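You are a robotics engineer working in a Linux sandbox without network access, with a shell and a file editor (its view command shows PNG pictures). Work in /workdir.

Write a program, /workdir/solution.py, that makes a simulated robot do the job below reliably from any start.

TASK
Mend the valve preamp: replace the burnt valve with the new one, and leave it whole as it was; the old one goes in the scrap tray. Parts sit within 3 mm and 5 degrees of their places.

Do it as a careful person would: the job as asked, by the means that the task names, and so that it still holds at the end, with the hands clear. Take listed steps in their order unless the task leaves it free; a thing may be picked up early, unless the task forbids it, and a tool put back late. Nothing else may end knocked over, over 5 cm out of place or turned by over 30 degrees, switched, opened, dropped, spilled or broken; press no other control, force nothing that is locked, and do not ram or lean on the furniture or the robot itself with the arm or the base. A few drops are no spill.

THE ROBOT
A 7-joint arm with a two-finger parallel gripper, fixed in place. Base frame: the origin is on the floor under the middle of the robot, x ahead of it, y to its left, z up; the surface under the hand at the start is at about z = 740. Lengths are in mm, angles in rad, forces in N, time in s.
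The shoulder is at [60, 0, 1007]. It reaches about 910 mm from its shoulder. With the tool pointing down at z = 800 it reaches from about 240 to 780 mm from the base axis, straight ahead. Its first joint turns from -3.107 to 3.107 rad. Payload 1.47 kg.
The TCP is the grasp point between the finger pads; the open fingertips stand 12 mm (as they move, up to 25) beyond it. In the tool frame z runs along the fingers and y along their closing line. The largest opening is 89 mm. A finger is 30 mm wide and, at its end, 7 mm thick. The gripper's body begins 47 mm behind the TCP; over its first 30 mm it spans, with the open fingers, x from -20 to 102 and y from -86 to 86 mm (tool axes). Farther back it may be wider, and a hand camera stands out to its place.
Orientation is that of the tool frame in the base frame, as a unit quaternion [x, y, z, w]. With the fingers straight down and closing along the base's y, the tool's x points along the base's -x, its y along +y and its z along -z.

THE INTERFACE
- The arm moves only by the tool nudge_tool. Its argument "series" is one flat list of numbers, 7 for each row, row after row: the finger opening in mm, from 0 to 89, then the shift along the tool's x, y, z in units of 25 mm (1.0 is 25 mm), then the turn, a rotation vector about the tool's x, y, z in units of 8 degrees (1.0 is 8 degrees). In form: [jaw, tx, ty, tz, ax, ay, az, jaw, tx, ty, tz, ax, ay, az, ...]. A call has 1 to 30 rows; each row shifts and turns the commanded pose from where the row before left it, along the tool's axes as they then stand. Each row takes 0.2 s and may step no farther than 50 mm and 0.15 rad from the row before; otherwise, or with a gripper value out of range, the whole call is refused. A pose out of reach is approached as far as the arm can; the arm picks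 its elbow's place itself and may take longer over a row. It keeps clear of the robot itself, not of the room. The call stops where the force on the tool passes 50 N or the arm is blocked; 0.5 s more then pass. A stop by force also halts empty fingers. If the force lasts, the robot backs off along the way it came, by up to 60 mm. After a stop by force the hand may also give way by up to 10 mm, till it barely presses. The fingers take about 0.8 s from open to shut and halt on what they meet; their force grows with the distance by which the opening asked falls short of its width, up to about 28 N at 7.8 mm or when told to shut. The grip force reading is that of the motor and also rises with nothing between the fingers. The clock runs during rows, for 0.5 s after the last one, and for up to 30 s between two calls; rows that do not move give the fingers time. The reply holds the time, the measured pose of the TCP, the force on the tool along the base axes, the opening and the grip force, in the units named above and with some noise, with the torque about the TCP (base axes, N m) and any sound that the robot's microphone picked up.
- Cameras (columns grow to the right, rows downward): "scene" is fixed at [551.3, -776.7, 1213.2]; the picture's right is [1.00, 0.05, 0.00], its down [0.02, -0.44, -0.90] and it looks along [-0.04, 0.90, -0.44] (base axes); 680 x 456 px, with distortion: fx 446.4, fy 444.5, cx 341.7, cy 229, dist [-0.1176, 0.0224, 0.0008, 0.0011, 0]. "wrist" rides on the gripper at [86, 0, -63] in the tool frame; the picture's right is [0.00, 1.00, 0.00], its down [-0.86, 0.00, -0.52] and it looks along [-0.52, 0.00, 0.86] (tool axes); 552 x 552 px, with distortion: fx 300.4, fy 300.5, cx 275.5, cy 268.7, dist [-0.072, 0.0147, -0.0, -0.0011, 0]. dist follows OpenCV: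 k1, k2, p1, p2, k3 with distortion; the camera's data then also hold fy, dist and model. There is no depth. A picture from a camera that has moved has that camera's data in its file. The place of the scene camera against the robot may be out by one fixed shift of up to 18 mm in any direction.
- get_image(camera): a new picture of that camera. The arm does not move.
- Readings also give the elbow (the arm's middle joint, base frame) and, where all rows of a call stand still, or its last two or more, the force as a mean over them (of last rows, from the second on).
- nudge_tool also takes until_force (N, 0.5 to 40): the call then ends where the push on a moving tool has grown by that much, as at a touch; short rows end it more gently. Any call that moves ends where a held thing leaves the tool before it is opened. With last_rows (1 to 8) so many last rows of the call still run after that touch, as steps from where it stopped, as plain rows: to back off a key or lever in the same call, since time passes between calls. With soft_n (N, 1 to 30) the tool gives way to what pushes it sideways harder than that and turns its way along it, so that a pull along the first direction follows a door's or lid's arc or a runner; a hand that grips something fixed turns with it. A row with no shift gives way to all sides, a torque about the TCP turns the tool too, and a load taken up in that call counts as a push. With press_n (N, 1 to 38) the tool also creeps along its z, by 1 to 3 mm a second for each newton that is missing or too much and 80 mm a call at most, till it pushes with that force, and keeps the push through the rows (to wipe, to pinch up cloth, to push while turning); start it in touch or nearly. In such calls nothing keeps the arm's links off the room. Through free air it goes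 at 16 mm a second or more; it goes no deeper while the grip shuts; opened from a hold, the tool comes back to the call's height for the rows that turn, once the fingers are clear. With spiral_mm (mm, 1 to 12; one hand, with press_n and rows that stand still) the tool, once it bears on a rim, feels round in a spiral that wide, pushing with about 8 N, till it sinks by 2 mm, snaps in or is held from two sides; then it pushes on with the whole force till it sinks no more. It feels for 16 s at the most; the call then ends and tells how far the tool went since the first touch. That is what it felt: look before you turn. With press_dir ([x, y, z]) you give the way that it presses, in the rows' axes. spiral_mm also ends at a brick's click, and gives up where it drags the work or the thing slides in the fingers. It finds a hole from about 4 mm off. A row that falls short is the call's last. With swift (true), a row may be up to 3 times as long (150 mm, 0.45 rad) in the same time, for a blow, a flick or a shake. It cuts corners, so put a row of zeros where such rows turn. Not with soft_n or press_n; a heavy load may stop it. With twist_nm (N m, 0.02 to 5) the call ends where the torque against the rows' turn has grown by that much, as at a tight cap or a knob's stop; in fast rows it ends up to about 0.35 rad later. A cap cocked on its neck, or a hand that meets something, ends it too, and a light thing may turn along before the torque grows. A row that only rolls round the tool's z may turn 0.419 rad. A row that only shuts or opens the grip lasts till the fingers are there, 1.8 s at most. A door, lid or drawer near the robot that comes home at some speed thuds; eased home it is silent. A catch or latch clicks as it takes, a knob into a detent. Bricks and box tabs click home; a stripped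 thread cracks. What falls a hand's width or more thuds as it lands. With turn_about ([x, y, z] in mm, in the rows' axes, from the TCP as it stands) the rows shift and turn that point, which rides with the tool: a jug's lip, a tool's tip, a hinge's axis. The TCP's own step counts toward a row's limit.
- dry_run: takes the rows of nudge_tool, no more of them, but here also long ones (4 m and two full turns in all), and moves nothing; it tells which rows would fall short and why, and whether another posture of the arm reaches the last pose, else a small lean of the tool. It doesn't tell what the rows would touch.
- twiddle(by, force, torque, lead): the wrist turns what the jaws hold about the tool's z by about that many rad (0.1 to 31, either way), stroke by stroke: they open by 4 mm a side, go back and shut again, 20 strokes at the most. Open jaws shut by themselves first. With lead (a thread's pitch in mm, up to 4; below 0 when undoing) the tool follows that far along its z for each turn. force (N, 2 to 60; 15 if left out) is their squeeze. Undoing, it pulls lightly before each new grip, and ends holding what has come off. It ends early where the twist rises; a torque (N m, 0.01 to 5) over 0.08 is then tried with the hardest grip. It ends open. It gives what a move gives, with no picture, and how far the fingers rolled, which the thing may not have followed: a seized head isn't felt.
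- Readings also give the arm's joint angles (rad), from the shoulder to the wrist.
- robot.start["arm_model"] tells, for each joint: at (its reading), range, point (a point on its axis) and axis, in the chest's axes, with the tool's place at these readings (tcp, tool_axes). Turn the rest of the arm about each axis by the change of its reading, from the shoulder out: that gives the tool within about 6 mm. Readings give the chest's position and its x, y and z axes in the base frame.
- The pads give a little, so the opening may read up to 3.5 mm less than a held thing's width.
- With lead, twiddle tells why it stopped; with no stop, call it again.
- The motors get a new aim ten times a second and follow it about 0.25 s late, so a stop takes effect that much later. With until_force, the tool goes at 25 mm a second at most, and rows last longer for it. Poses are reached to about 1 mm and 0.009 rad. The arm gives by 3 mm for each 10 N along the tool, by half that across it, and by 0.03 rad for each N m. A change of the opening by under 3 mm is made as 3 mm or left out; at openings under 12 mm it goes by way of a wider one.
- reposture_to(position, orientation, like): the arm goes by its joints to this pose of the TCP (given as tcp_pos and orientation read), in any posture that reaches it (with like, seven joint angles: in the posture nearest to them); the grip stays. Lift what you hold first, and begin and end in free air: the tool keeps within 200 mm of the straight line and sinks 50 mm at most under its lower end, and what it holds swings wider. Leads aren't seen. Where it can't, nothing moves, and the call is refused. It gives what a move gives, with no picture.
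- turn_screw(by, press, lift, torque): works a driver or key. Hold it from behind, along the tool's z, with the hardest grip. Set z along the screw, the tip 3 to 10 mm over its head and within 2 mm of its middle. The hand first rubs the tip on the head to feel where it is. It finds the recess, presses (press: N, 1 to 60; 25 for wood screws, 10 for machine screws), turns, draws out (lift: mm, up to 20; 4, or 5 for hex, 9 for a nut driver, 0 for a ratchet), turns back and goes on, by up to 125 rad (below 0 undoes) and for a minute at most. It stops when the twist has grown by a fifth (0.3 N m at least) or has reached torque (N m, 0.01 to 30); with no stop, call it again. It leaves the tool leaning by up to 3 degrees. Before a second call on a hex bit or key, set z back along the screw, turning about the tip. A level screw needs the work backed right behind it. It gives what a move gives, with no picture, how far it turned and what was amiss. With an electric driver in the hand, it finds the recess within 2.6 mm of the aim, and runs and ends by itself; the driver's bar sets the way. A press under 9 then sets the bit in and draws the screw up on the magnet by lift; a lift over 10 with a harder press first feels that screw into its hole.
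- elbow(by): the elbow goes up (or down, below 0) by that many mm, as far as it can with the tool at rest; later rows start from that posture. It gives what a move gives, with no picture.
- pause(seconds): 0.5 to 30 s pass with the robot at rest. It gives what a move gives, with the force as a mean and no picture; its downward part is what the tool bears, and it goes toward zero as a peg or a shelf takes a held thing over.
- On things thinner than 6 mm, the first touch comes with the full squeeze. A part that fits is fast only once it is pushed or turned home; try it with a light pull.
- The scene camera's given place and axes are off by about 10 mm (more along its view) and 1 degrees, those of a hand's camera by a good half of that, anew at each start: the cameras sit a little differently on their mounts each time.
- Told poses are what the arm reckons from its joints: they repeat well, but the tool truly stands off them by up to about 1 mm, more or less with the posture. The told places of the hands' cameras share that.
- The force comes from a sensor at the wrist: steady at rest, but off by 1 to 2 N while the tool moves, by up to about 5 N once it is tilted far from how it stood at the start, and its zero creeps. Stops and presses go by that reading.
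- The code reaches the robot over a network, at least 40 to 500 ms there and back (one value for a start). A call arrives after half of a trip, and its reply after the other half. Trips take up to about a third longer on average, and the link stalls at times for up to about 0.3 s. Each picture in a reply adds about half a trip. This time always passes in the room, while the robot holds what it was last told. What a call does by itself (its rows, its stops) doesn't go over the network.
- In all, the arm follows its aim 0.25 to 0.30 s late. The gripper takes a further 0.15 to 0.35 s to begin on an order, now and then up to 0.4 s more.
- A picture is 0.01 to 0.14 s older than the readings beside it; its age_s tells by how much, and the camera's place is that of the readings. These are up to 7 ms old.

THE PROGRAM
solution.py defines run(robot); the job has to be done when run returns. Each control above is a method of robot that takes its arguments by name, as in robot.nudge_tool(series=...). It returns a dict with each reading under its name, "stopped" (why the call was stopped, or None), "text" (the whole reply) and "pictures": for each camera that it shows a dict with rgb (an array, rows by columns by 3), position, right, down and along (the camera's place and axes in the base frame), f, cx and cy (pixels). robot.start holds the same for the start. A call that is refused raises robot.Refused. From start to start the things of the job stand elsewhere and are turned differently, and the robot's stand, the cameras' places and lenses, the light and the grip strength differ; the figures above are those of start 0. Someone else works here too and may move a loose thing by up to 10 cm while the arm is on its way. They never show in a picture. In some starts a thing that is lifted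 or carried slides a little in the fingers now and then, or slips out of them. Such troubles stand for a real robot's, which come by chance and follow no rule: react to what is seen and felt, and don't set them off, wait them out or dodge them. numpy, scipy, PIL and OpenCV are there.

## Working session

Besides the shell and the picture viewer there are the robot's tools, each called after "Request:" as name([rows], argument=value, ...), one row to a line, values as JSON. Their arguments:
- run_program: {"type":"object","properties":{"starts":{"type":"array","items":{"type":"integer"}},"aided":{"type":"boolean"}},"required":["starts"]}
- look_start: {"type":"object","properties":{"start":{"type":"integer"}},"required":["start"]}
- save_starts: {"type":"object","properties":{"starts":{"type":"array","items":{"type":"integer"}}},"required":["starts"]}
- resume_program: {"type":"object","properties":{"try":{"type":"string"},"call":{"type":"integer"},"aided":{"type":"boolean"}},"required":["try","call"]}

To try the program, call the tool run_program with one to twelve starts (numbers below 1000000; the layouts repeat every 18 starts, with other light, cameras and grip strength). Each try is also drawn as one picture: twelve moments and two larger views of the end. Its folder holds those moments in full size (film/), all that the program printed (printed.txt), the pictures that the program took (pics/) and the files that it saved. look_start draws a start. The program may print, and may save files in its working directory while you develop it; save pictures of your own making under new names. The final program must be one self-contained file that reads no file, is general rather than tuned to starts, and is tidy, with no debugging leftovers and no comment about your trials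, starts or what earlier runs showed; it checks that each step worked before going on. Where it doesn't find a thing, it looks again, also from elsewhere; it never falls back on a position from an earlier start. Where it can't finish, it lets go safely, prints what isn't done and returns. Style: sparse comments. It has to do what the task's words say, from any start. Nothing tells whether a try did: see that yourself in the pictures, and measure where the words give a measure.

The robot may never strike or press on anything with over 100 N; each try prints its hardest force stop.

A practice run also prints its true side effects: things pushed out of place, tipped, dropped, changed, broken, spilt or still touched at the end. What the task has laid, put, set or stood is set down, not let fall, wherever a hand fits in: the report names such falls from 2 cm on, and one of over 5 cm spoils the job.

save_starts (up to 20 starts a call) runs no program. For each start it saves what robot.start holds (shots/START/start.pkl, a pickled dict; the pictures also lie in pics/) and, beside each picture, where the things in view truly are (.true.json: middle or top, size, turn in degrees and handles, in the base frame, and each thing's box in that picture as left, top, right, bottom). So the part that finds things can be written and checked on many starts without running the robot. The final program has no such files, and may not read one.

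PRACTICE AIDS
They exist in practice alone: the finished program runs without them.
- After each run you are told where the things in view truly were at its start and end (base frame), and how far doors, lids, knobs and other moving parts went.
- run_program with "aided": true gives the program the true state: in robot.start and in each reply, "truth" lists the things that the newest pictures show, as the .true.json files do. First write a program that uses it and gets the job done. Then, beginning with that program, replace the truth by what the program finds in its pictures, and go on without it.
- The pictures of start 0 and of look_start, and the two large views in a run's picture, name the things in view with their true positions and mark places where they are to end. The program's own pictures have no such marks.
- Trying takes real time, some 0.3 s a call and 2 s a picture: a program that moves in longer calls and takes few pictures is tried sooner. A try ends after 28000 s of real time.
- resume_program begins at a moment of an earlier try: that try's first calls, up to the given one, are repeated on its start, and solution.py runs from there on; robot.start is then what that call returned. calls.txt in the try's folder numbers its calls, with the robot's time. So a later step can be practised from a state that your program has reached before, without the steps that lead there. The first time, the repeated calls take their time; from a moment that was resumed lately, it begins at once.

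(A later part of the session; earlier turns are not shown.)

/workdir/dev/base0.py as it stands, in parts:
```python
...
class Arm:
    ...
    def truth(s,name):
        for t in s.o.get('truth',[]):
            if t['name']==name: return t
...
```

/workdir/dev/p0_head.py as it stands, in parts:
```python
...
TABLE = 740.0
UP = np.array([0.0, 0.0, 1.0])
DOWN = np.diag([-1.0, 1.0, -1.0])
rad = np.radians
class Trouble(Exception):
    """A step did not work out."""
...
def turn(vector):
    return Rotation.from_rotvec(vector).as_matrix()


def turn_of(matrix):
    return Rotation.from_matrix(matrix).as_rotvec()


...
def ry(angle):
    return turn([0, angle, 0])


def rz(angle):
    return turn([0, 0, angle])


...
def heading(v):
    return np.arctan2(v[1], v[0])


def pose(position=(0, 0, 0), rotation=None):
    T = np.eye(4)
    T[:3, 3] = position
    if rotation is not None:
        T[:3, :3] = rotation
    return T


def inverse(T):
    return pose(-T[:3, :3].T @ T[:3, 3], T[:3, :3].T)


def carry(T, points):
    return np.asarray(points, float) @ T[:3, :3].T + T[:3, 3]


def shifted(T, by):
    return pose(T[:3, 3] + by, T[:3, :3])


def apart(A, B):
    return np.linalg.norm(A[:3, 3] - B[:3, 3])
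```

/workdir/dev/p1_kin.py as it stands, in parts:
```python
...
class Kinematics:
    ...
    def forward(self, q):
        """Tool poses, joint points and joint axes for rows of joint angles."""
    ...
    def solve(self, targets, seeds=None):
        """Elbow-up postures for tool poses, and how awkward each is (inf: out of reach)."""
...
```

View /workdir/m.png

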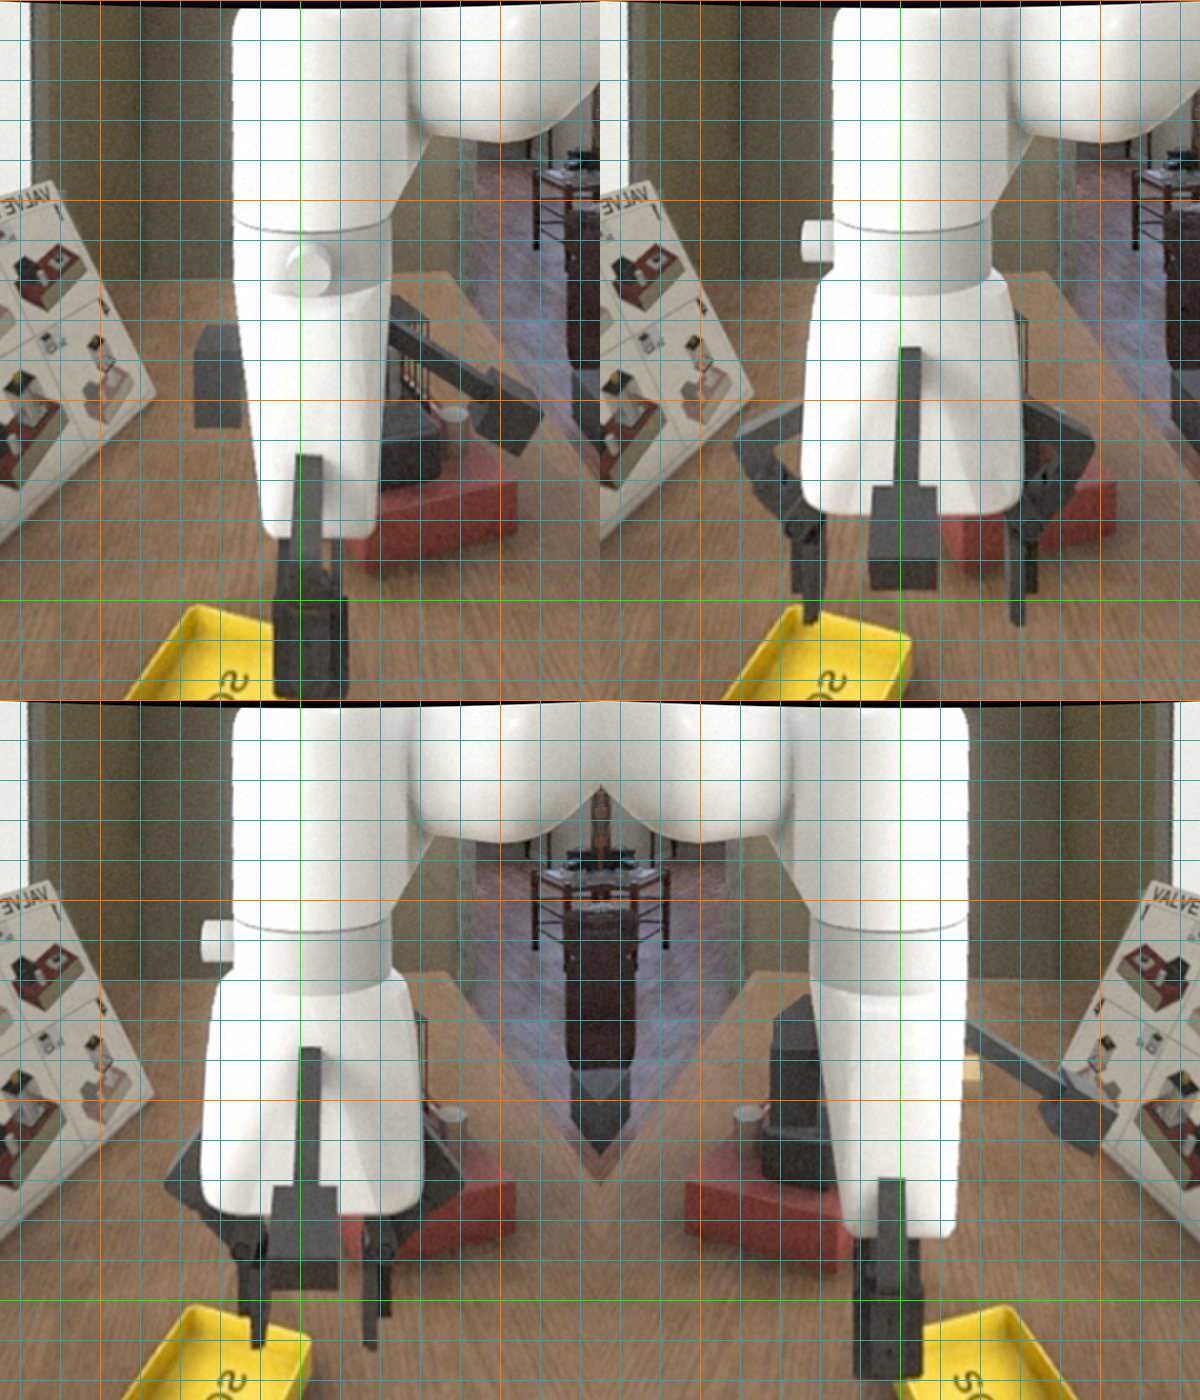

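```bash
cd /workdir; cat > dev/p2_geo.py <<'EOF'
# ---------------------------------------------------------------- shapes

class Solid:
    """A box, or a cylinder along z, in the frame of the thing that it belongs to."""

    def __init__(self, low, high, is_round=False):
        self.centre = (np.array(low, float) + high) / 2
        self.half = np.abs(np.array(high, float) - low) / 2
        self.is_round = is_round

    def distance(self, points):
        d = np.abs(points - self.centre)
        if self.is_round:
            d = np.stack([np.hypot(d[..., 0], d[..., 1]) - self.half[0], d[..., 2] - self.half[2]], -1)
        else:
            d = d - self.half
        return np.linalg.norm(np.maximum(d, 0), axis=-1) + np.minimum(d.max(-1), 0)

    def hides(self, eye, points, grow=0.0):
        """Which of the sight lines from the eye to the points run through the solid."""
        o, d, half = eye - self.centre, points - eye + 1e-9, self.half + grow
        a, b = (-half - o) / d, (half - o) / d
        enter, leave = np.minimum(a, b).max(1), np.maximum(a, b).min(1)
        if self.is_round:
            dd, od = (d[:, :2] ** 2).sum(1), d[:, :2] @ o[:2]
            root = np.sqrt(np.maximum(od ** 2 - dd * (o[:2] @ o[:2] - half[0] ** 2), 0))
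            enter, leave = np.maximum(enter, (-od - root) / dd), np.minimum(leave, (-od + root) / dd)
        return np.maximum(enter, 0) < np.minimum(leave, 1)

    def skin(self, spacing):
        """Points all over the surface."""
        lines = [np.linspace(-h, h, int(np.ceil(2 * h / spacing)) + 1) for h in self.half]
        if self.is_round:
            a = np.linspace(0, 2 * np.pi, max(8, int(6.3 * self.half[0] / spacing)), endpoint=False)
            ring = self.half[0] * np.c_[np.cos(a), np.sin(a), 0 * a]
            points = np.vstack([ring + z * UP for z in lines[2]] + [[self.half * UP, -self.half * UP]])
        else:
            points = np.stack(np.meshgrid(*lines), -1).reshape(-1, 3)
            points = points[(np.abs(points) > self.half - 1e-6).any(1)]
        return points + self.centre


def block(width, depth, z0, z1, x=0.0, y=0.0):
    return Solid([x - width / 2, y - depth / 2, z0], [x + width / 2, y + depth / 2, z1])


def drum(diameter, z0, z1, x=0.0, y=0.0):
    r = diameter / 2
    return Solid([x - r, y - r, z0], [x + r, y + r, z1], True)


# Origins: the preamp's on the table under the socket, with its front toward -y; a valve's under
# the middle of its base, with the stripe toward -y; the leaflet's at its lower edge.
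VALVE = [drum(20, -13.5, 0), drum(32, 0, 18), drum(29, 18, 65.5)]
SOLIDS = {
    "preamp": [block(240, 150, 0, 54, 50, 12), block(66, 66, 54, 104, 120, 40), drum(28, 54, 90, 120, -28),
               block(66, 66, 54, 60), drum(36, 60, 75)],
    "cage": [block(81, 81, 0, 101), drum(26, 101, 122)],
    "can": [drum(41, 0, 86)],
    "old valve": VALVE,
    "new valve": VALVE,
    "holder": [block(70, 70, 0, 22)],
    "tray": [block(140, 100, 0, 4), block(140, 4, 0, 25, 0, 48), block(140, 4, 0, 25, 0, -48),
             block(4, 100, 0, 25, 68), block(4, 100, 0, 25, -68)],
    "leaflet": [block(430, 200 - 20 * k, 45 * k, 45 * k + 45, 0, 100 + 10 * k) for k in range(6)],
}
SEAT = {"cage": 54.0, "can": 60.0, "old valve": 75.0, "new valve": 75.0}


def finger_length(opening):
    """How far the fingertips stand beyond the TCP."""
    return np.interp(opening, [0, 20, 30, 40, 50, 60, 70, 80, 89], [24.5, 24.8, 24.3, 23.3, 21.9, 20, 17.7, 14.9, 12])


def finger_solids(opening):
    tip, y = finger_length(opening), opening / 2
    parts = [(15, 7, 15, 0), (15, 17, 42, 15), (15, 25, 62, 42), (9, 52, 105, 68)]
    return [Solid([-x, side * y, tip - far], [x, side * (y + thick), tip - near])
            for side in (-1, 1) for x, thick, far, near in parts]


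PALM = [Solid([-26, -57, -100], [35, 57, -47]), Solid([-39, -57, -195], [40, 57, -100]),
        Solid([-60, -22, -140], [-30, 22, -90]), Solid([76, -18, -115], [114, 18, -60]),
        Solid([40, -8, -150], [80, 8, -100]), drum(84, -305, -195)]
PALM_POINTS = np.vstack([s.skin(26) for s in PALM])


def gap(points, things):
    """Distance of each point from the table and the things."""
    d = points[..., 2] - TABLE
    for name, T in things.items():
        local = carry(inverse(T), points)
        near = np.linalg.norm(local, axis=-1) < (480 if name in ("preamp", "leaflet") else 220)
        for solid in SOLIDS[name]:
            d[near] = np.minimum(d[near], solid.distance(local[near]))
    return d


def spread(poses, points):
    return points @ poses[:, :3, :3].transpose(0, 2, 1) + poses[:, None, :3, 3]


def without(things, *names):
    return {name: T for name, T in things.items() if name not in names}


EOF
cat > dev/p3_view.py <<'EOF'
# ---------------------------------------------------------------- pictures

def nudged(T, step):
    """T after a shift and a turn along its own axes."""
    return T @ pose(step[:3], turn(step[3:]))


class View:
    """One picture with its camera. The mount is the correction of the camera's told place."""

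    def __init__(self, picture, tool=None, opening=89.0):
        self.rgb = np.asarray(picture["rgb"], np.float32)
        axes = np.array([picture["right"], picture["down"], picture["along"]]).T
        self.told = pose(picture["position"], turn(turn_of(axes)))
        self.mount = np.zeros(6)
        self.focal = np.array([picture["f"], picture.get("fy", picture["f"])])
        self.middle = np.array([picture["cx"], picture["cy"]])
        self.dist = np.array(picture.get("dist", np.zeros(5)), float)
        self.tool, self.opening = tool, opening
        self.size = np.array(self.rgb.shape[1::-1])
        self.log = np.log(cv2.GaussianBlur(self.rgb, (0, 0), 0.8) + 8)

    @property
    def camera(self):
        return nudged(self.told, self.mount)

    @property
    def eye(self):
        return self.camera[:3, 3]

    def pixels(self, points, camera=None):
        p = carry(inverse(self.camera if camera is None else camera), points)
        depth = np.maximum(p[..., 2], 1e-3)
        x, y = np.clip(p[..., 0] / depth, -1.6, 1.6), np.clip(p[..., 1] / depth, -1.6, 1.6)
        k1, k2, p1, p2, k3 = self.dist
        r2 = x * x + y * y
        k = 1 + r2 * (k1 + r2 * (k2 + r2 * k3))
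        bent = np.stack([x * k + 2 * p1 * x * y + p2 * (r2 + 2 * x * x),
                         y * k + p1 * (r2 + 2 * y * y) + 2 * p2 * x * y], -1)
        return bent * self.focal + self.middle

    def sample(self, image, pixels):
        flat = pixels.reshape(-1, 2).astype(np.float32)
        padded = np.zeros((-(-len(flat) // 1024) * 1024, 2), np.float32)
        padded[:len(flat)] = flat
        values = cv2.remap(image, padded.reshape(-1, 1024, 2), None, cv2.INTER_LINEAR, borderMode=cv2.BORDER_REPLICATE)
        return values.reshape((-1,) + image.shape[2:])[:len(flat)].reshape(pixels.shape[:-1] + image.shape[2:])

    def shows(self, points, things, margin=2.0):
        """Which points lie in the picture, hidden neither by the hand nor by the things."""
        uv = self.pixels(points)
        seen = ((uv > 3) & (uv < self.size - 4)).all(1)
        groups = [(T, SOLIDS[name], margin) for name, T in things.items()]
        if self.tool is not None:
            groups.append((self.tool, finger_solids(self.opening) + PALM[:1], margin))
        for T, solids, grow in groups:
            back = inverse(T)
            eye, local = carry(back, self.eye), carry(back, points[seen])
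            hidden = np.zeros(len(local), bool)
            for solid in solids:
                hidden |= solid.hides(eye, local, grow)
            seen[seen] = ~hidden
        return seen


EOF
cat > dev/p5_arm.py <<'EOF'
# ---------------------------------------------------------------- the arm

class Arm:
    def __init__(self, robot):
        self.robot = robot
        self.kin = Kinematics(robot.start)
        self.things = {}
        self.held = None
        self.in_hand = None
        self.mount = np.zeros(6)
        self.note(robot.start)
        self.aim = self.tool.copy()
        self.jaw = 89.0
        picture = robot.start["pictures"]["wrist"]
        self.lens = inverse(self.tool) @ View(picture).told

    def note(self, reply):
        self.reply = reply
        self.tool = pose(reply["tcp_pos"], Rotation.from_quat(reply["orientation"]).as_matrix())
        self.joints = np.array(reply["joint angles"])
        self.width = reply["width"]
        self.force = np.array(reply["force"])
        self.heard = str(reply.get("heard") or "")
        if reply["stopped"]:
            self.aim = self.tool.copy()
        return reply["stopped"]

    def picture(self, camera="wrist"):
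        picture = self.robot.get_image(camera=camera)["pictures"][camera]
        if camera != "wrist":
            return View(picture)
        view = View(picture, self.tool, self.width)
        view.mount = self.mount
        return view

    def line(self, goal, step=35.0, **options):
        """Move straight to a pose. Returns why it stopped, if it did."""
        shift, spin = goal[:3, 3] - self.aim[:3, 3], turn_of(self.aim[:3, :3].T @ goal[:3, :3])
        n = int(max(1, np.ceil(np.linalg.norm(shift) / step), np.ceil(np.linalg.norm(spin) / 0.1)))
        rows = [[self.jaw, *((self.aim[:3, :3] @ turn(spin * i / n)).T @ shift / n / 25), *(spin / n / rad(8))]
                for i in range(n)]
        self.aim = goal.copy()
        for i in range(0, n, 30):
            stopped = self.note(self.robot.nudge_tool(series=np.ravel(rows[i:i + 30]).tolist(), **options))
            if stopped:
                return stopped
        return None

    def settle(self, goal, within=0.4):
        """Move to a pose in free air and take out the arm's own error."""
        self.line(goal, 20)
        for _ in range(4):
            if apart(self.tool, goal) < within:
                break
            self.line(pose(self.aim[:3, 3] + 0.8 * (goal[:3, 3] - self.tool[:3, 3]), goal[:3, :3]))

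    def grip(self, opening):
        self.jaw = float(opening)
        self.note(self.robot.nudge_tool(series=[self.jaw, 0, 0, 0, 0, 0, 0]))

    def clearance(self, q, opening, things, load=None):
        """Least gap of the fingers, and of the rest of the arm with its load, at each posture."""
        T, joints, _ = self.kin.forward(np.asarray(q))
        fingers = np.vstack([s.skin(15) for s in finger_solids(opening)])
        body = PALM_POINTS if load is None else np.vstack([PALM_POINTS, load])
        along = np.linspace(0, 1, 7)[:, None]
        links = np.concatenate([joints[:, a, None] * (1 - along) + joints[:, b, None] * along
                                for a, b in ((1, 3), (3, 5))], 1)
        rest = np.minimum(gap(spread(T, body), things).min(1), gap(links, things).min(1) - 75)
        return gap(spread(T, fingers), things).min(1), rest

    def load(self):
        if self.held:
            return carry(self.in_hand, np.vstack([s.skin(18) for s in SOLIDS[self.held]]))
        return None

    def route(self, goal, q):
        """Heights by which to rise before and to come down after the sweep of the joints."""
        opening = max(self.width, self.jaw)
        ends = self.clearance([self.joints, q], opening, self.things, self.load())
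        need = np.minimum(np.minimum(*ends) - 3, 30)
        rises = [0, 40, 80, 130, 190, 260]
        starts = [shifted(self.aim, h * UP) for h in rises]
        goals = [shifted(goal, h * UP) for h in rises]
        qa, ca = self.kin.solve(starts, self.joints)
        qb, cb = self.kin.solve(goals, q)
        qa[0], ca[0] = self.joints, 0
        s = np.linspace(0, 1, 25)[:, None]
        wanted = np.interp(s[:, 0], [0, 0.25, 0.75, 1], [need[0], 30, 30, need[1]])
        if apart(self.aim, goal) < 100:
            wanted = np.minimum(wanted, need.max())
        best = None
        for i, j in sorted(np.ndindex(6, 6), key=sum):
            if np.isfinite(ca[i] + cb[j]):
                gaps = np.minimum(*self.clearance(qa[i] * (1 - s) + qb[j] * s, opening, self.things, self.load()))
                spare = (gaps - wanted).min()
                if spare >= 0:
                    return starts[i], goals[j], qb[j]
                if gaps.min() > min(8, need.min()) and (best is None or spare > best[0]):
                    best = spare, starts[i], goals[j], qb[j]
        if best is None:
            raise Trouble("no free way for the arm")
        return best[1:]

    def travel(self, goal, q=None):
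        if q is None:
            (q,), (cost,) = self.kin.solve([goal])
            if not np.isfinite(cost):
                raise Trouble("a place is out of reach")
        start, end, q_end = self.route(goal, q)
        if apart(start, self.aim) > 1:
            self.expect(self.line(start))
        q_start = self.joints.copy()
        legs = int(np.ceil(np.abs(q_end - q_start)[:6].max() / 1.1 + 1e-6))
        for k in range(1, legs + 1):
            like = q_start + (q_end - q_start) * k / legs
            self.sweep(end if k == legs else self.kin.forward(like[None])[0][0], like)
        if apart(end, goal) > 1:
            self.expect(self.line(goal))

    def sweep(self, goal, like):
        try:
            reply = self.robot.reposture_to(position=goal[:3, 3].tolist(), like=like.tolist(),
                                            orientation=Rotation.from_matrix(goal[:3, :3]).as_quat().tolist())
        except self.robot.Refused:
            for T in self.kin.forward(np.linspace(self.joints, like, 5)[1:-1])[0]:
                self.expect(self.line(T))
            self.expect(self.line(goal))
        else:
            self.aim = goal.copy()
            self.expect(self.note(reply))

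    def expect(self, stopped):
        if stopped:
            raise Trouble("the arm was stopped: " + stopped)

    def viewpoint(self, target, azimuth, pitch, distance):
        """Tool pose for the camera to look at a point along an azimuth, pitched under the horizon."""
        along = self.lens[:3, 2]
        R = rz(azimuth) @ ry(pitch - np.arctan2(along[2], -along[0])) @ DOWN
        return pose(target - distance * R @ along - R @ self.lens[:3, 3], R)

    def look(self, target, distance, pitches=(90, 75, 60), azimuth=None, sector=np.pi, things=None):
        """Take the handiest free view of a point, from within a sector of azimuths if given."""
        target = np.asarray(target, float)
        azimuths = (azimuth or 0.0) + np.linspace(-sector, sector, 2 * int(sector / 0.27) + 3)
        options = [(a, k, extra) for a in azimuths for k in range(len(pitches)) for extra in (0, 50, 110)]
        poses = np.array([self.viewpoint(target, a, rad(pitches[k]), distance + extra) for a, k, extra in options])
        q, cost = self.kin.solve(poses)
        cost += [0.5 * k + extra / 40 for _, k, extra in options] + 0.15 * np.abs(q - self.joints).max(1)
        blockers = self.things if things is None else things
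        around = target + np.array([[0, 0, 0], [30, 0, 0], [-30, 0, 0], [0, 30, 0], [0, -30, 0]])
        best = None
        for i in np.argsort(cost):
            if not np.isfinite(cost[i]) or (best and cost[i] > best[0]):
                break
            if np.min(self.clearance(q[i:i + 1], max(self.width, self.jaw), self.things, self.load())) < 25:
                continue
            eye = (poses[i] @ self.lens)[:3, 3]
            hidden = np.zeros(len(around), bool)
            for name, T in blockers.items():
                for solid in SOLIDS[name]:
                    hidden |= solid.hides(carry(inverse(T), eye), carry(inverse(T), around))
            if best is None or cost[i] + 2 * hidden.sum() < best[0]:
                best = cost[i] + 2 * hidden.sum(), i
        if best is None:
            raise Trouble("no free place to look from")
        self.travel(poses[best[1]], q[best[1]])
        return self.picture()


EOF
cat > dev/survey_run.py <<'EOF'
import pickle
def run(robot):
    a=Arm(robot); log=[]; truth={}
    g=robot.get_image
    class Rb:
        def __getattr__(s,k): return getattr(robot,k)
        def get_image(s,camera):
            o=g(camera=camera); log.append(dict(pic=o['pictures'][camera],tool=a.tool,width=a.width,truth=o.get('truth'),t=a.reply['time']))
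            for t in o.get('truth') or []:
                if 'centre' in t or t['name'] not in truth: truth[t['name']]=t
            return o
    a.robot=Rb()
    for t in robot.start['truth']: truth[t['name']]=t
    c=np.array(truth['guard cage']['centre']); P=pose([*c[:2],740],rz(rad(truth['guard cage']['yaw'])))
    a.things={'preamp':P,'cage':shifted(P,54*UP)}
    m=carry(P,[50,12,0]); az=heading(m-a.kin.shoulder)
    for d in (0.38,-0.38):
        a.look([60+530*np.cos(az+d),530*np.sin(az+d),740],470,pitches=(90,),azimuth=az+d+np.pi,sector=0.3)
    az=heading(c-a.kin.shoulder)
    for d in (-2.1,0,2.1):
        a.travel(pose([*c[:2],975],rz(az+np.pi+d)@DOWN)); a.picture()
    if 'preamp leaflet' in truth:
        t=truth['preamp leaflet']; a.things['leaflet']=pose([*t['centre'][:2],740],rz(rad(t['yaw'])))@pose([0,-t['size'][1]/2,0])
    for n,d in (('new valve',200),('valve holder',220),('scrap tray',260)):
        if n in truth:
            t=truth[n]; a.look(t.get('centre') or t['top'],d)
            if n=='new valve':
                t=truth[n]; a.look(t['centre'],170,pitches=(60,))
    pickle.dump(dict(log=log,start=robot.start),open('log.pkl','wb'))
    print(truth.get('preamp leaflet'),truth.get('valve holder'))
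EOF
cat dev/p0_head.py dev/p1_kin.py dev/p2_geo.py dev/p3_view.py dev/p5_arm.py > dev/core.py; cat dev/core.py dev/survey_run.py > solution.py; grep -o "'preamp leaflet[^}]*}" -r runs/*/printed.txt | head -2; python3 -c "
import pickle
print([t for t in pickle.load(open('runs/003_start0/board.pkl','rb'))['truth']])"
```

```text
[{'name': 'valve preamp', 'centre': [442.0, -6.0, 792.0], 'size': [240.0, 150.0, 104.0], 'yaw': -105.0, 'tilt': 0, 'foot_top_z': [740.0, 844.0]}, {'name': 'new valve', 'centre': [485.0, 259.0, 755.0], 'size': [32.0, 32.0, 79.0], 'yaw': -69.0, 'tilt': 92, 'foot_top_z': [736.0, 775.0]}, {'name': 'shield can', 'centre': [444.0, 45.0, 843.0], 'size': [41.0, 41.0, 86.0], 'yaw': -105.0, 'tilt': 0, 'foot_top_z': [800.0, 886.0]}, {'name': 'guard cage', 'centre': [444.0, 45.0, 855.0], 'size': [81.0, 81.0, 122.0], 'yaw': -105.0, 'tilt': 0, 'foot_top_z': [794.0, 916.0]}, {'name': 'scrap tray', 'top': [601.0, -271.0, 744.0], 'size': [132.0, 92.0], 'yaw': -67.0}, {'name': 'preamp leaflet', 'centre': [867.0, 27.0, 873.0], 'size': [420.0, 193.0, 265.0], 'yaw': -71.0, 'tilt': 0, 'foot_top_z': [740.0, 1005.0]}, {'name': 'valve holder', 'centre': [590.0, 220.0, 751.0], 'size': [70.0, 70.0, 22.0], 'yaw': -90.0, 'tilt': 0, 'foot_top_z': [740.0, 762.0]}, {'name': 'scrap tray', 'centre': [601.0, -271.0, 752.0], 'size': [140.0, 100.0, 25.0], 'yaw': -67.0, 'tilt': 0, 'foot_top_z': [740.0, 765.0]}]
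```

Request:
run_program(starts=[0,1], aided=true)

```text
start 0: the program ran to its end; ended at 24 s after 19 calls; force stops 0; side effects: none; picture: runs/011_start0/film.png
truly, at the start (base frame, mm): valve preamp middle [442.0, -6.0, 792.0], turned -105.0 degrees; new valve middle [485.0, 259.0, 755.0], turned -69.0 degrees; shield can middle [444.0, 45.0, 843.0], turned -105.0 degrees; guard cage middle [444.0, 45.0, 855.0], turned -105.0 degrees; scrap tray top [601.0, -271.0, 744.0], turned -67.0 degrees; valve holder middle [590.0, 220.0, 751.0], turned -90.0 degrees
truly, at the end (base frame, mm): valve preamp middle [442.0, -6.0, 792.0], turned -105.0 degrees; guard cage middle [444.0, 45.0, 855.0], turned -105.0 degrees; scrap tray top [601.0, -271.0, 744.0], turned -67.0 degrees; scrap tray middle [601.0, -271.0, 752.0], turned -67.0 degrees; preamp leaflet middle [867.0, 27.0, 873.0], turned -71.0 degrees
{'name': 'preamp leaflet', 'centre': [867.0, 27.0, 873.0], 'size': [420.0, 193.0, 265.0], 'yaw': -71.0, 'tilt': 0, 'foot_top_z': [740.0, 1005.0]} {'name': 'valve holder', 'centre': [590.0, 220.0, 751.0], 'size': [70.0, 70.0, 22.0], 'yaw': -90.0, 'tilt': 0, 'foot_top_z': [740.0, 762.0]}

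start 1: the program ran to its end; ended at 32 s after 19 calls; force stops 0; side effects: none; picture: runs/011_start1/film.png
truly, at the start (base frame, mm): valve preamp middle [396.0, 313.0, 792.0], turned -37.0 degrees; new valve middle [478.0, 116.0, 755.0], turned 38.0 degrees; shield can middle [349.0, 333.0, 843.0], turned -37.0 degrees; guard cage middle [349.0, 333.0, 855.0], turned -37.0 degrees; scrap tray top [471.0, -36.0, 744.0], turned -97.0 degrees
truly, at the end (base frame, mm): valve preamp middle [396.0, 313.0, 792.0], turned -37.0 degrees; new valve middle [478.0, 116.0, 755.0], turned 38.0 degrees; shield can middle [349.0, 333.0, 843.0], turned -37.0 degrees; guard cage middle [349.0, 333.0, 855.0], turned -37.0 degrees; scrap tray top [471.0, -36.0, 744.0], turned -97.0 degrees; scrap tray middle [471.0, -36.0, 752.0], turned -97.0 degrees
{'name': 'preamp leaflet', 'centre': [943.0, 50.0, 873.0], 'size': [420.0, 193.0, 265.0], 'yaw': -87.0, 'tilt': 0, 'foot_top_z': [740.0, 1005.0]} {'name': 'valve holder', 'centre': [590.0, 370.0, 751.0], 'size': [70.0, 70.0, 22.0], 'yaw': -90.0, 'tilt': 0, 'foot_top_z': [740.0, 762.0]}
```

Request:
run_program(starts=[2,3,4,5,6,7,8,9], aided=true)

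```text
start 2: the program ran to its end; ended at 42 s after 25 calls; force stops 0; side effects: none; picture: runs/012_start2/film.png
truly, at the start (base frame, mm): valve preamp middle [433.0, 78.0, 792.0], turned -122.0 degrees; new valve middle [453.0, 258.0, 755.0], turned -27.0 degrees; shield can middle [450.0, 127.0, 843.0], turned -122.0 degrees; guard cage middle [450.0, 127.0, 855.0], turned -122.0 degrees; scrap tray top [517.0, -191.0, 744.0], turned -65.0 degrees; scrap tray middle [517.0, -191.0, 752.0], turned -65.0 degrees
truly, at the end (base frame, mm): valve preamp middle [433.0, 78.0, 792.0], turned -122.0 degrees; new valve middle [453.0, 258.0, 755.0], turned -27.0 degrees; shield can middle [450.0, 127.0, 843.0], turned -122.0 degrees; guard cage middle [450.0, 127.0, 855.0], turned -122.0 degrees; scrap tray top [517.0, -191.0, 744.0], turned -65.0 degrees; scrap tray middle [517.0, -191.0, 752.0], turned -65.0 degrees
{'name': 'preamp leaflet', 'centre': [901.0, 98.0, 873.0], 'size': [420.0, 193.0, 265.0], 'yaw': -72.0, 'tilt': 0, 'foot_top_z': [740.0, 1005.0]} {'name': 'valve holder', 'centre': [590.0, 270.0, 751.0], 'size': [70.0, 70.0, 22.0], 'yaw': -90.0, 'tilt': 0, 'foot_top_z': [740.0, 762.0]}

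start 3: the program ran to its end; ended at 31 s after 21 calls; force stops 0; side effects: none; picture: runs/012_start3/film.png
truly, at the start (base frame, mm): valve preamp middle [369.0, 527.0, 792.0], turned -46.0 degrees; new valve middle [194.0, 710.0, 755.0], turned 72.0 degrees; shield can middle [326.0, 555.0, 843.0], turned -46.0 degrees; guard cage middle [326.0, 555.0, 855.0], turned -46.0 degrees; scrap tray top [639.0, 385.0, 744.0], turned -30.0 degrees; scrap tray middle [639.0, 385.0, 752.0], turned -30.0 degrees
truly, at the end (base frame, mm): valve preamp middle [369.0, 527.0, 792.0], turned -46.0 degrees; new valve middle [194.0, 710.0, 755.0], turned 72.0 degrees; shield can middle [326.0, 555.0, 843.0], turned -46.0 degrees; guard cage middle [326.0, 555.0, 855.0], turned -46.0 degrees; scrap tray top [639.0, 385.0, 744.0], turned -30.0 degrees; scrap tray middle [639.0, 385.0, 752.0], turned -30.0 degrees; preamp leaflet middle [631.0, 846.0, 873.0], turned -29.0 degrees
{'name': 'preamp leaflet', 'centre': [631.0, 846.0, 873.0], 'size': [420.0, 193.0, 265.0], 'yaw': -29.0, 'tilt': 0, 'foot_top_z': [740.0, 1005.0]} {'name': 'valve holder', 'centre': [297.0, 750.0, 751.0], 'size': [70.0, 70.0, 22.0], 'yaw': -45.0, 'tilt': 0, 'foot_top_z': [740.0, 762.0]}

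start 4: the program ran to its end; ended at 31 s after 20 calls; force stops 0; side effects: none; picture: runs/012_start4/film.png
truly, at the start (base frame, mm): valve preamp middle [321.0, 375.0, 792.0], turned -49.0 degrees; new valve middle [144.0, 475.0, 755.0], turned -151.0 degrees; shield can middle [280.0, 405.0, 843.0], turned -49.0 degrees; guard cage middle [280.0, 405.0, 855.0], turned -49.0 degrees; scrap tray top [579.0, 423.0, 744.0], turned -13.0 degrees; scrap tray middle [579.0, 423.0, 752.0], turned -13.0 degrees
truly, at the end (base frame, mm): valve preamp middle [321.0, 375.0, 792.0], turned -49.0 degrees; new valve middle [144.0, 475.0, 755.0], turned -151.0 degrees; shield can middle [280.0, 405.0, 843.0], turned -49.0 degrees; guard cage middle [280.0, 405.0, 855.0], turned -49.0 degrees; scrap tray top [579.0, 423.0, 744.0], turned -13.0 degrees; scrap tray middle [579.0, 423.0, 752.0], turned -13.0 degrees
{'name': 'preamp leaflet', 'centre': [548.0, 836.0, 873.0], 'size': [420.0, 193.0, 265.0], 'yaw': -65.0, 'tilt': 0, 'foot_top_z': [740.0, 1005.0]} {'name': 'valve holder', 'centre': [261.0, 714.0, 751.0], 'size': [70.0, 70.0, 22.0], 'yaw': -45.0, 'tilt': 0, 'foot_top_z': [740.0, 762.0]}

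start 5: the program ran to its end; ended at 24 s after 19 calls; force stops 0; side effects: none; picture: runs/012_start5/film.png
truly, at the start (base frame, mm): valve preamp middle [239.0, 589.0, 792.0], turned -41.0 degrees; new valve middle [436.0, 493.0, 755.0], turned -103.0 degrees; shield can middle [194.0, 613.0, 843.0], turned -41.0 degrees; guard cage middle [194.0, 613.0, 855.0], turned -41.0 degrees; scrap tray top [559.0, 354.0, 744.0], turned -58.0 degrees; scrap tray middle [559.0, 354.0, 752.0], turned -58.0 degrees
truly, at the end (base frame, mm): valve preamp middle [239.0, 589.0, 792.0], turned -41.0 degrees; new valve middle [436.0, 493.0, 755.0], turned -103.0 degrees; shield can middle [194.0, 613.0, 843.0], turned -41.0 degrees; guard cage middle [194.0, 613.0, 855.0], turned -41.0 degrees; scrap tray top [559.0, 354.0, 744.0], turned -58.0 degrees; scrap tray middle [559.0, 354.0, 752.0], turned -58.0 degrees; preamp leaflet middle [632.0, 746.0, 873.0], turned -60.0 degrees; valve holder middle [368.0, 679.0, 751.0], turned -45.0 degrees
{'name': 'preamp leaflet', 'centre': [632.0, 746.0, 873.0], 'size': [420.0, 193.0, 265.0], 'yaw': -60.0, 'tilt': 0, 'foot_top_z': [740.0, 1005.0]} {'name': 'valve holder', 'centre': [368.0, 679.0, 751.0], 'size': [70.0, 70.0, 22.0], 'yaw': -45.0, 'tilt': 0, 'foot_top_z': [740.0, 762.0]}

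start 6: the program ran to its end; ended at 28 s after 19 calls; force stops 0; side effects: none; picture: runs/012_start6/film.png
truly, at the start (base frame, mm): valve preamp middle [612.0, 60.0, 792.0], turned -109.0 degrees; new valve middle [608.0, 316.0, 755.0], turned 34.0 degrees; shield can middle [617.0, 112.0, 843.0], turned -109.0 degrees; guard cage middle [617.0, 112.0, 855.0], turned -109.0 degrees; scrap tray top [833.0, -161.0, 744.0], turned -59.0 degrees
truly, at the end (base frame, mm): valve preamp middle [612.0, 60.0, 792.0], turned -109.0 degrees; new valve middle [608.0, 316.0, 755.0], turned 34.0 degrees; shield can middle [617.0, 112.0, 843.0], turned -109.0 degrees; guard cage middle [617.0, 112.0, 855.0], turned -109.0 degrees; scrap tray top [833.0, -161.0, 744.0], turned -59.0 degrees; scrap tray middle [833.0, -161.0, 752.0], turned -59.0 degrees; preamp leaflet middle [1025.0, 186.0, 873.0], turned -86.0 degrees
{'name': 'preamp leaflet', 'centre': [1025.0, 186.0, 873.0], 'size': [420.0, 193.0, 265.0], 'yaw': -86.0, 'tilt': 0, 'foot_top_z': [740.0, 1005.0]} {'name': 'valve holder', 'centre': [790.0, 320.0, 751.0], 'size': [70.0, 70.0, 22.0], 'yaw': -90.0, 'tilt': 0, 'foot_top_z': [740.0, 762.0]}

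start 7: the program ran to its end; ended at 27 s after 19 calls; force stops 0; side effects: none; picture: runs/012_start7/film.png
truly, at the start (base frame, mm): valve preamp middle [382.0, 270.0, 792.0], turned -47.0 degrees; new valve middle [237.0, 456.0, 755.0], turned -37.0 degrees; shield can middle [340.0, 299.0, 843.0], turned -47.0 degrees; guard cage middle [340.0, 299.0, 855.0], turned -47.0 degrees; scrap tray top [533.0, 341.0, 744.0], turned -55.0 degrees; scrap tray middle [533.0, 341.0, 752.0], turned -55.0 degrees
truly, at the end (base frame, mm): valve preamp middle [382.0, 270.0, 792.0], turned -47.0 degrees; new valve middle [237.0, 456.0, 755.0], turned -37.0 degrees; shield can middle [340.0, 299.0, 843.0], turned -47.0 degrees; guard cage middle [340.0, 299.0, 855.0], turned -47.0 degrees; scrap tray top [533.0, 341.0, 744.0], turned -55.0 degrees; scrap tray middle [533.0, 341.0, 752.0], turned -55.0 degrees; preamp leaflet middle [664.0, 607.0, 873.0], turned -38.0 degrees; valve holder middle [297.0, 608.0, 751.0], turned -45.0 degrees
{'name': 'preamp leaflet', 'centre': [664.0, 607.0, 873.0], 'size': [420.0, 193.0, 265.0], 'yaw': -38.0, 'tilt': 0, 'foot_top_z': [740.0, 1005.0]} {'name': 'valve holder', 'centre': [297.0, 608.0, 751.0], 'size': [70.0, 70.0, 22.0], 'yaw': -45.0, 'tilt': 0, 'foot_top_z': [740.0, 762.0]}

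start 8: the program ran to its end; ended at 29 s after 19 calls; force stops 0; side effects: none; picture: runs/012_start8/film.png
truly, at the start (base frame, mm): valve preamp middle [438.0, -468.0, 792.0], turned -72.0 degrees; new valve middle [686.0, -349.0, 755.0], turned -66.0 degrees; shield can middle [411.0, -424.0, 843.0], turned -72.0 degrees; guard cage middle [411.0, -424.0, 855.0], turned -72.0 degrees; scrap tray top [274.0, -613.0, 744.0], turned -133.0 degrees; scrap tray middle [274.0, -613.0, 752.0], turned -133.0 degrees
truly, at the end (base frame, mm): valve preamp middle [438.0, -468.0, 792.0], turned -72.0 degrees; new valve middle [686.0, -349.0, 755.0], turned -66.0 degrees; shield can middle [411.0, -424.0, 843.0], turned -72.0 degrees; guard cage middle [411.0, -424.0, 855.0], turned -72.0 degrees; scrap tray top [274.0, -613.0, 744.0], turned -133.0 degrees; scrap tray middle [274.0, -613.0, 752.0], turned -133.0 degrees
{'name': 'preamp leaflet', 'centre': [723.0, -779.0, 873.0], 'size': [420.0, 193.0, 265.0], 'yaw': -146.0, 'tilt': 0, 'foot_top_z': [740.0, 1005.0]} {'name': 'valve holder', 'centre': [746.0, -374.0, 751.0], 'size': [70.0, 70.0, 22.0], 'yaw': -110.0, 'tilt': 0, 'foot_top_z': [740.0, 762.0]}

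start 9: the program ran to its end; ended at 29 s after 20 calls; force stops 0; side effects: none; picture: runs/012_start9/film.png
truly, at the start (base frame, mm): valve preamp middle [564.0, -90.0, 792.0], turned -78.0 degrees; new valve middle [752.0, 98.0, 755.0], turned -140.0 degrees; shield can middle [541.0, -44.0, 843.0], turned -78.0 degrees; guard cage middle [541.0, -44.0, 855.0], turned -78.0 degrees; scrap tray top [754.0, -280.0, 744.0], turned -87.0 degrees
truly, at the end (base frame, mm): valve preamp middle [564.0, -90.0, 792.0], turned -78.0 degrees; new valve middle [752.0, 98.0, 755.0], turned -140.0 degrees; shield can middle [541.0, -44.0, 843.0], turned -78.0 degrees; guard cage middle [541.0, -44.0, 855.0], turned -78.0 degrees; scrap tray top [754.0, -280.0, 744.0], turned -87.0 degrees; scrap tray middle [754.0, -280.0, 752.0], turned -87.0 degrees; preamp leaflet middle [957.0, 18.0, 873.0], turned -97.0 degrees
{'name': 'preamp leaflet', 'centre': [957.0, 18.0, 873.0], 'size': [420.0, 193.0, 265.0], 'yaw': -97.0, 'tilt': 0, 'foot_top_z': [740.0, 1005.0]} {'name': 'valve holder', 'centre': [740.0, 220.0, 751.0], 'size': [70.0, 70.0, 22.0], 'yaw': -90.0, 'tilt': 0, 'foot_top_z': [740.0, 762.0]}
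```

Request:
run_program(starts=[10,11,12,13,14,15,16,17], aided=true)

```text
start 10: the program crashed; ended at 21 s after 13 calls; force stops 0; side effects: none; picture: runs/013_start10/film.png
truly, at the start (base frame, mm): valve preamp middle [212.0, 458.0, 792.0], turned -49.0 degrees; new valve middle [343.0, 699.0, 755.0], turned 67.0 degrees; shield can middle [170.0, 488.0, 843.0], turned -49.0 degrees; guard cage middle [170.0, 488.0, 855.0], turned -49.0 degrees; scrap tray top [594.0, 355.0, 744.0], turned -14.0 degrees; valve holder middle [256.0, 658.0, 751.0], turned -82.0 degrees; scrap tray middle [594.0, 355.0, 752.0], turned -14.0 degrees
truly, at the end (base frame, mm): valve preamp middle [212.0, 458.0, 792.0], turned -49.0 degrees; new valve middle [343.0, 699.0, 755.0], turned 67.0 degrees; shield can middle [170.0, 488.0, 843.0], turned -49.0 degrees; guard cage middle [170.0, 488.0, 855.0], turned -49.0 degrees; scrap tray top [594.0, 355.0, 744.0], turned -14.0 degrees; valve holder middle [256.0, 658.0, 751.0], turned -82.0 degrees; preamp leaflet middle [598.0, 713.0, 873.0], turned -56.0 degrees; scrap tray middle [594.0, 355.0, 752.0], turned -14.0 degrees
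Traceback (most recent call last):
  File "solution.py", line 502, in run
    t=truth[n]; a.look(t['centre'],170,pitches=(60,))
                ~~~~~~^^^^^^^^^^^^^^^^^^^^^^^^^^^^^^^
  File "solution.py", line 470, in look
    raise Trouble("no free place to look from")
<run_path>.Trouble: no free place to look from

start 11: the program ran to its end; ended at 42 s after 21 calls; force stops 0; side effects: none; picture: runs/013_start11/film.png
truly, at the start (base frame, mm): valve preamp middle [316.0, 364.0, 792.0], turned -37.0 degrees; new valve middle [213.0, 495.0, 755.0], turned -141.0 degrees; shield can middle [269.0, 385.0, 843.0], turned -37.0 degrees; guard cage middle [269.0, 385.0, 855.0], turned -37.0 degrees; scrap tray top [595.0, 256.0, 744.0], turned -42.0 degrees; valve holder middle [262.0, 644.0, 751.0], turned -45.0 degrees
truly, at the end (base frame, mm): valve preamp middle [316.0, 364.0, 792.0], turned -37.0 degrees; new valve middle [213.0, 495.0, 755.0], turned -141.0 degrees; shield can middle [269.0, 385.0, 843.0], turned -37.0 degrees; guard cage middle [269.0, 385.0, 855.0], turned -37.0 degrees; scrap tray top [595.0, 256.0, 744.0], turned -42.0 degrees; scrap tray middle [595.0, 256.0, 752.0], turned -42.0 degrees
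{'name': 'preamp leaflet', 'centre': [563.0, 680.0, 873.0], 'size': [420.0, 193.0, 265.0], 'yaw': -42.0, 'tilt': 0, 'foot_top_z': [740.0, 1005.0]} {'name': 'valve holder', 'centre': [262.0, 644.0, 751.0], 'size': [70.0, 70.0, 22.0], 'yaw': -45.0, 'tilt': 0, 'foot_top_z': [740.0, 762.0]}

start 12: the program crashed; ended at 22 s after 14 calls; force stops 0; side effects: none; picture: runs/013_start12/film.png
truly, at the start (base frame, mm): valve preamp middle [210.0, 522.0, 792.0], turned -57.0 degrees; new valve middle [132.0, 757.0, 756.0], turned -35.0 degrees; shield can middle [172.0, 558.0, 843.0], turned -57.0 degrees; guard cage middle [172.0, 558.0, 855.0], turned -57.0 degrees; scrap tray top [429.0, 386.0, 744.0], turned -60.0 degrees
truly, at the end (base frame, mm): valve preamp middle [210.0, 522.0, 792.0], turned -57.0 degrees; new valve middle [132.0, 757.0, 756.0], turned -35.0 degrees; shield can middle [172.0, 558.0, 843.0], turned -57.0 degrees; guard cage middle [172.0, 558.0, 855.0], turned -57.0 degrees; scrap tray top [429.0, 386.0, 744.0], turned -60.0 degrees; valve holder middle [226.0, 750.0, 751.0], turned -45.0 degrees; scrap tray middle [429.0, 386.0, 752.0], turned -60.0 degrees
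Traceback (most recent call last):
  File "solution.py", line 502, in run
    t=truth[n]; a.look(t['centre'],170,pitches=(60,))
                ~~~~~~^^^^^^^^^^^^^^^^^^^^^^^^^^^^^^^
  File "solution.py", line 470, in look
    raise Trouble("no free place to look from")
<run_path>.Trouble: no free place to look from

start 13: the program ran to its end; ended at 25 s after 19 calls; force stops 0; side effects: none; picture: runs/013_start13/film.png
truly, at the start (base frame, mm): valve preamp middle [364.0, 324.0, 792.0], turned -20.0 degrees; new valve middle [193.0, 505.0, 755.0], turned 34.0 degrees; shield can middle [313.0, 329.0, 843.0], turned -20.0 degrees; guard cage middle [313.0, 329.0, 855.0], turned -20.0 degrees; scrap tray top [701.0, 420.0, 744.0], turned -56.0 degrees; valve holder middle [297.0, 679.0, 751.0], turned -45.0 degrees
truly, at the end (base frame, mm): valve preamp middle [364.0, 324.0, 792.0], turned -20.0 degrees; new valve middle [193.0, 505.0, 755.0], turned 34.0 degrees; shield can middle [313.0, 329.0, 843.0], turned -20.0 degrees; guard cage middle [313.0, 329.0, 855.0], turned -20.0 degrees; scrap tray top [701.0, 420.0, 744.0], turned -56.0 degrees; scrap tray middle [701.0, 420.0, 752.0], turned -56.0 degrees; preamp leaflet middle [546.0, 775.0, 873.0], turned -59.0 degrees
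{'name': 'preamp leaflet', 'centre': [546.0, 775.0, 873.0], 'size': [420.0, 193.0, 265.0], 'yaw': -59.0, 'tilt': 0, 'foot_top_z': [740.0, 1005.0]} {'name': 'valve holder', 'centre': [297.0, 679.0, 751.0], 'size': [70.0, 70.0, 22.0], 'yaw': -45.0, 'tilt': 0, 'foot_top_z': [740.0, 762.0]}

start 14: the program ran to its end; ended at 28 s after 19 calls; force stops 0; side effects: none; picture: runs/013_start14/film.png
truly, at the start (base frame, mm): valve preamp middle [497.0, 275.0, 792.0], turned -37.0 degrees; new valve middle [343.0, 386.0, 755.0], turned 137.0 degrees; shield can middle [450.0, 296.0, 843.0], turned -37.0 degrees; guard cage middle [450.0, 296.0, 855.0], turned -37.0 degrees; scrap tray top [730.0, 343.0, 744.0], turned -41.0 degrees; scrap tray middle [730.0, 343.0, 752.0], turned -41.0 degrees; valve holder middle [403.0, 643.0, 751.0], turned -45.0 degrees
truly, at the end (base frame, mm): valve preamp middle [497.0, 275.0, 792.0], turned -37.0 degrees; shield can middle [450.0, 296.0, 843.0], turned -37.0 degrees; guard cage middle [450.0, 296.0, 855.0], turned -37.0 degrees; scrap tray top [730.0, 343.0, 744.0], turned -41.0 degrees; scrap tray middle [730.0, 343.0, 752.0], turned -41.0 degrees; preamp leaflet middle [763.0, 642.0, 873.0], turned -33.0 degrees
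{'name': 'preamp leaflet', 'centre': [763.0, 642.0, 873.0], 'size': [420.0, 193.0, 265.0], 'yaw': -33.0, 'tilt': 0, 'foot_top_z': [740.0, 1005.0]} {'name': 'valve holder', 'centre': [403.0, 643.0, 751.0], 'size': [70.0, 70.0, 22.0], 'yaw': -45.0, 'tilt': 0, 'foot_top_z': [740.0, 762.0]}

start 15: the program ran to its end; ended at 27 s after 19 calls; force stops 0; side effects: none; picture: runs/013_start15/film.png
truly, at the start (base frame, mm): valve preamp middle [196.0, 579.0, 792.0], turned -42.0 degrees; new valve middle [278.0, 712.0, 755.0], turned -111.0 degrees; shield can middle [151.0, 604.0, 843.0], turned -42.0 degrees; guard cage middle [151.0, 604.0, 855.0], turned -42.0 degrees; scrap tray top [383.0, 405.0, 744.0], turned -29.0 degrees; scrap tray middle [383.0, 405.0, 752.0], turned -29.0 degrees
truly, at the end (base frame, mm): valve preamp middle [196.0, 579.0, 792.0], turned -42.0 degrees; new valve middle [278.0, 712.0, 755.0], turned -111.0 degrees; shield can middle [151.0, 604.0, 843.0], turned -42.0 degrees; guard cage middle [151.0, 604.0, 855.0], turned -42.0 degrees; scrap tray top [383.0, 405.0, 744.0], turned -29.0 degrees; scrap tray middle [383.0, 405.0, 752.0], turned -29.0 degrees; preamp leaflet middle [611.0, 772.0, 873.0], turned -63.0 degrees
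{'name': 'preamp leaflet', 'centre': [611.0, 772.0, 873.0], 'size': [420.0, 193.0, 265.0], 'yaw': -63.0, 'tilt': 0, 'foot_top_z': [740.0, 1005.0]} {'name': 'valve holder', 'centre': [261.0, 796.0, 751.0], 'size': [70.0, 70.0, 22.0], 'yaw': -69.0, 'tilt': 0, 'foot_top_z': [740.0, 762.0]}

start 16: the program ran to its end; ended at 24 s after 19 calls; force stops 0; side effects: none; picture: runs/013_start16/film.png
truly, at the start (base frame, mm): valve preamp middle [537.0, 168.0, 792.0], turned -84.0 degrees; new valve middle [729.0, 84.0, 755.0], turned 155.0 degrees; shield can middle [520.0, 217.0, 843.0], turned -84.0 degrees; guard cage middle [520.0, 217.0, 855.0], turned -84.0 degrees; scrap tray top [562.0, -61.0, 744.0], turned -168.0 degrees
truly, at the end (base frame, mm): valve preamp middle [537.0, 168.0, 792.0], turned -84.0 degrees; new valve middle [729.0, 84.0, 755.0], turned 155.0 degrees; shield can middle [520.0, 217.0, 843.0], turned -84.0 degrees; guard cage middle [520.0, 217.0, 855.0], turned -84.0 degrees; scrap tray top [562.0, -61.0, 744.0], turned -168.0 degrees; scrap tray middle [562.0, -61.0, 752.0], turned -168.0 degrees; valve holder middle [690.0, 170.0, 751.0], turned -90.0 degrees; preamp leaflet middle [911.0, -21.0, 873.0], turned -78.0 degrees
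{'name': 'preamp leaflet', 'centre': [911.0, -21.0, 873.0], 'size': [420.0, 193.0, 265.0], 'yaw': -78.0, 'tilt': 0, 'foot_top_z': [740.0, 1005.0]} {'name': 'valve holder', 'centre': [690.0, 170.0, 751.0], 'size': [70.0, 70.0, 22.0], 'yaw': -90.0, 'tilt': 0, 'foot_top_z': [740.0, 762.0]}

start 17: the program ran to its end; ended at 26 s after 20 calls; force stops 0; side effects: none; picture: runs/013_start17/film.png
truly, at the start (base frame, mm): valve preamp middle [501.0, -2.0, 792.0], turned -95.0 degrees; new valve middle [662.0, 240.0, 755.0], turned -173.0 degrees; shield can middle [494.0, 49.0, 843.0], turned -95.0 degrees; guard cage middle [494.0, 49.0, 855.0], turned -95.0 degrees; scrap tray top [738.0, 22.0, 744.0], turned -113.0 degrees; scrap tray middle [738.0, 22.0, 752.0], turned -113.0 degrees
truly, at the end (base frame, mm): valve preamp middle [501.0, -2.0, 792.0], turned -95.0 degrees; new valve middle [662.0, 240.0, 755.0], turned -173.0 degrees; shield can middle [494.0, 49.0, 843.0], turned -95.0 degrees; guard cage middle [494.0, 49.0, 855.0], turned -95.0 degrees; scrap tray top [738.0, 22.0, 744.0], turned -113.0 degrees; scrap tray middle [738.0, 22.0, 752.0], turned -113.0 degrees; preamp leaflet middle [977.0, 199.0, 873.0], turned -77.0 degrees; valve holder middle [690.0, 370.0, 751.0], turned -90.0 degrees
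{'name': 'preamp leaflet', 'centre': [977.0, 199.0, 873.0], 'size': [420.0, 193.0, 265.0], 'yaw': -77.0, 'tilt': 0, 'foot_top_z': [740.0, 1005.0]} {'name': 'valve holder', 'centre': [690.0, 370.0, 751.0], 'size': [70.0, 70.0, 22.0], 'yaw': -90.0, 'tilt': 0, 'foot_top_z': [740.0, 762.0]}
```

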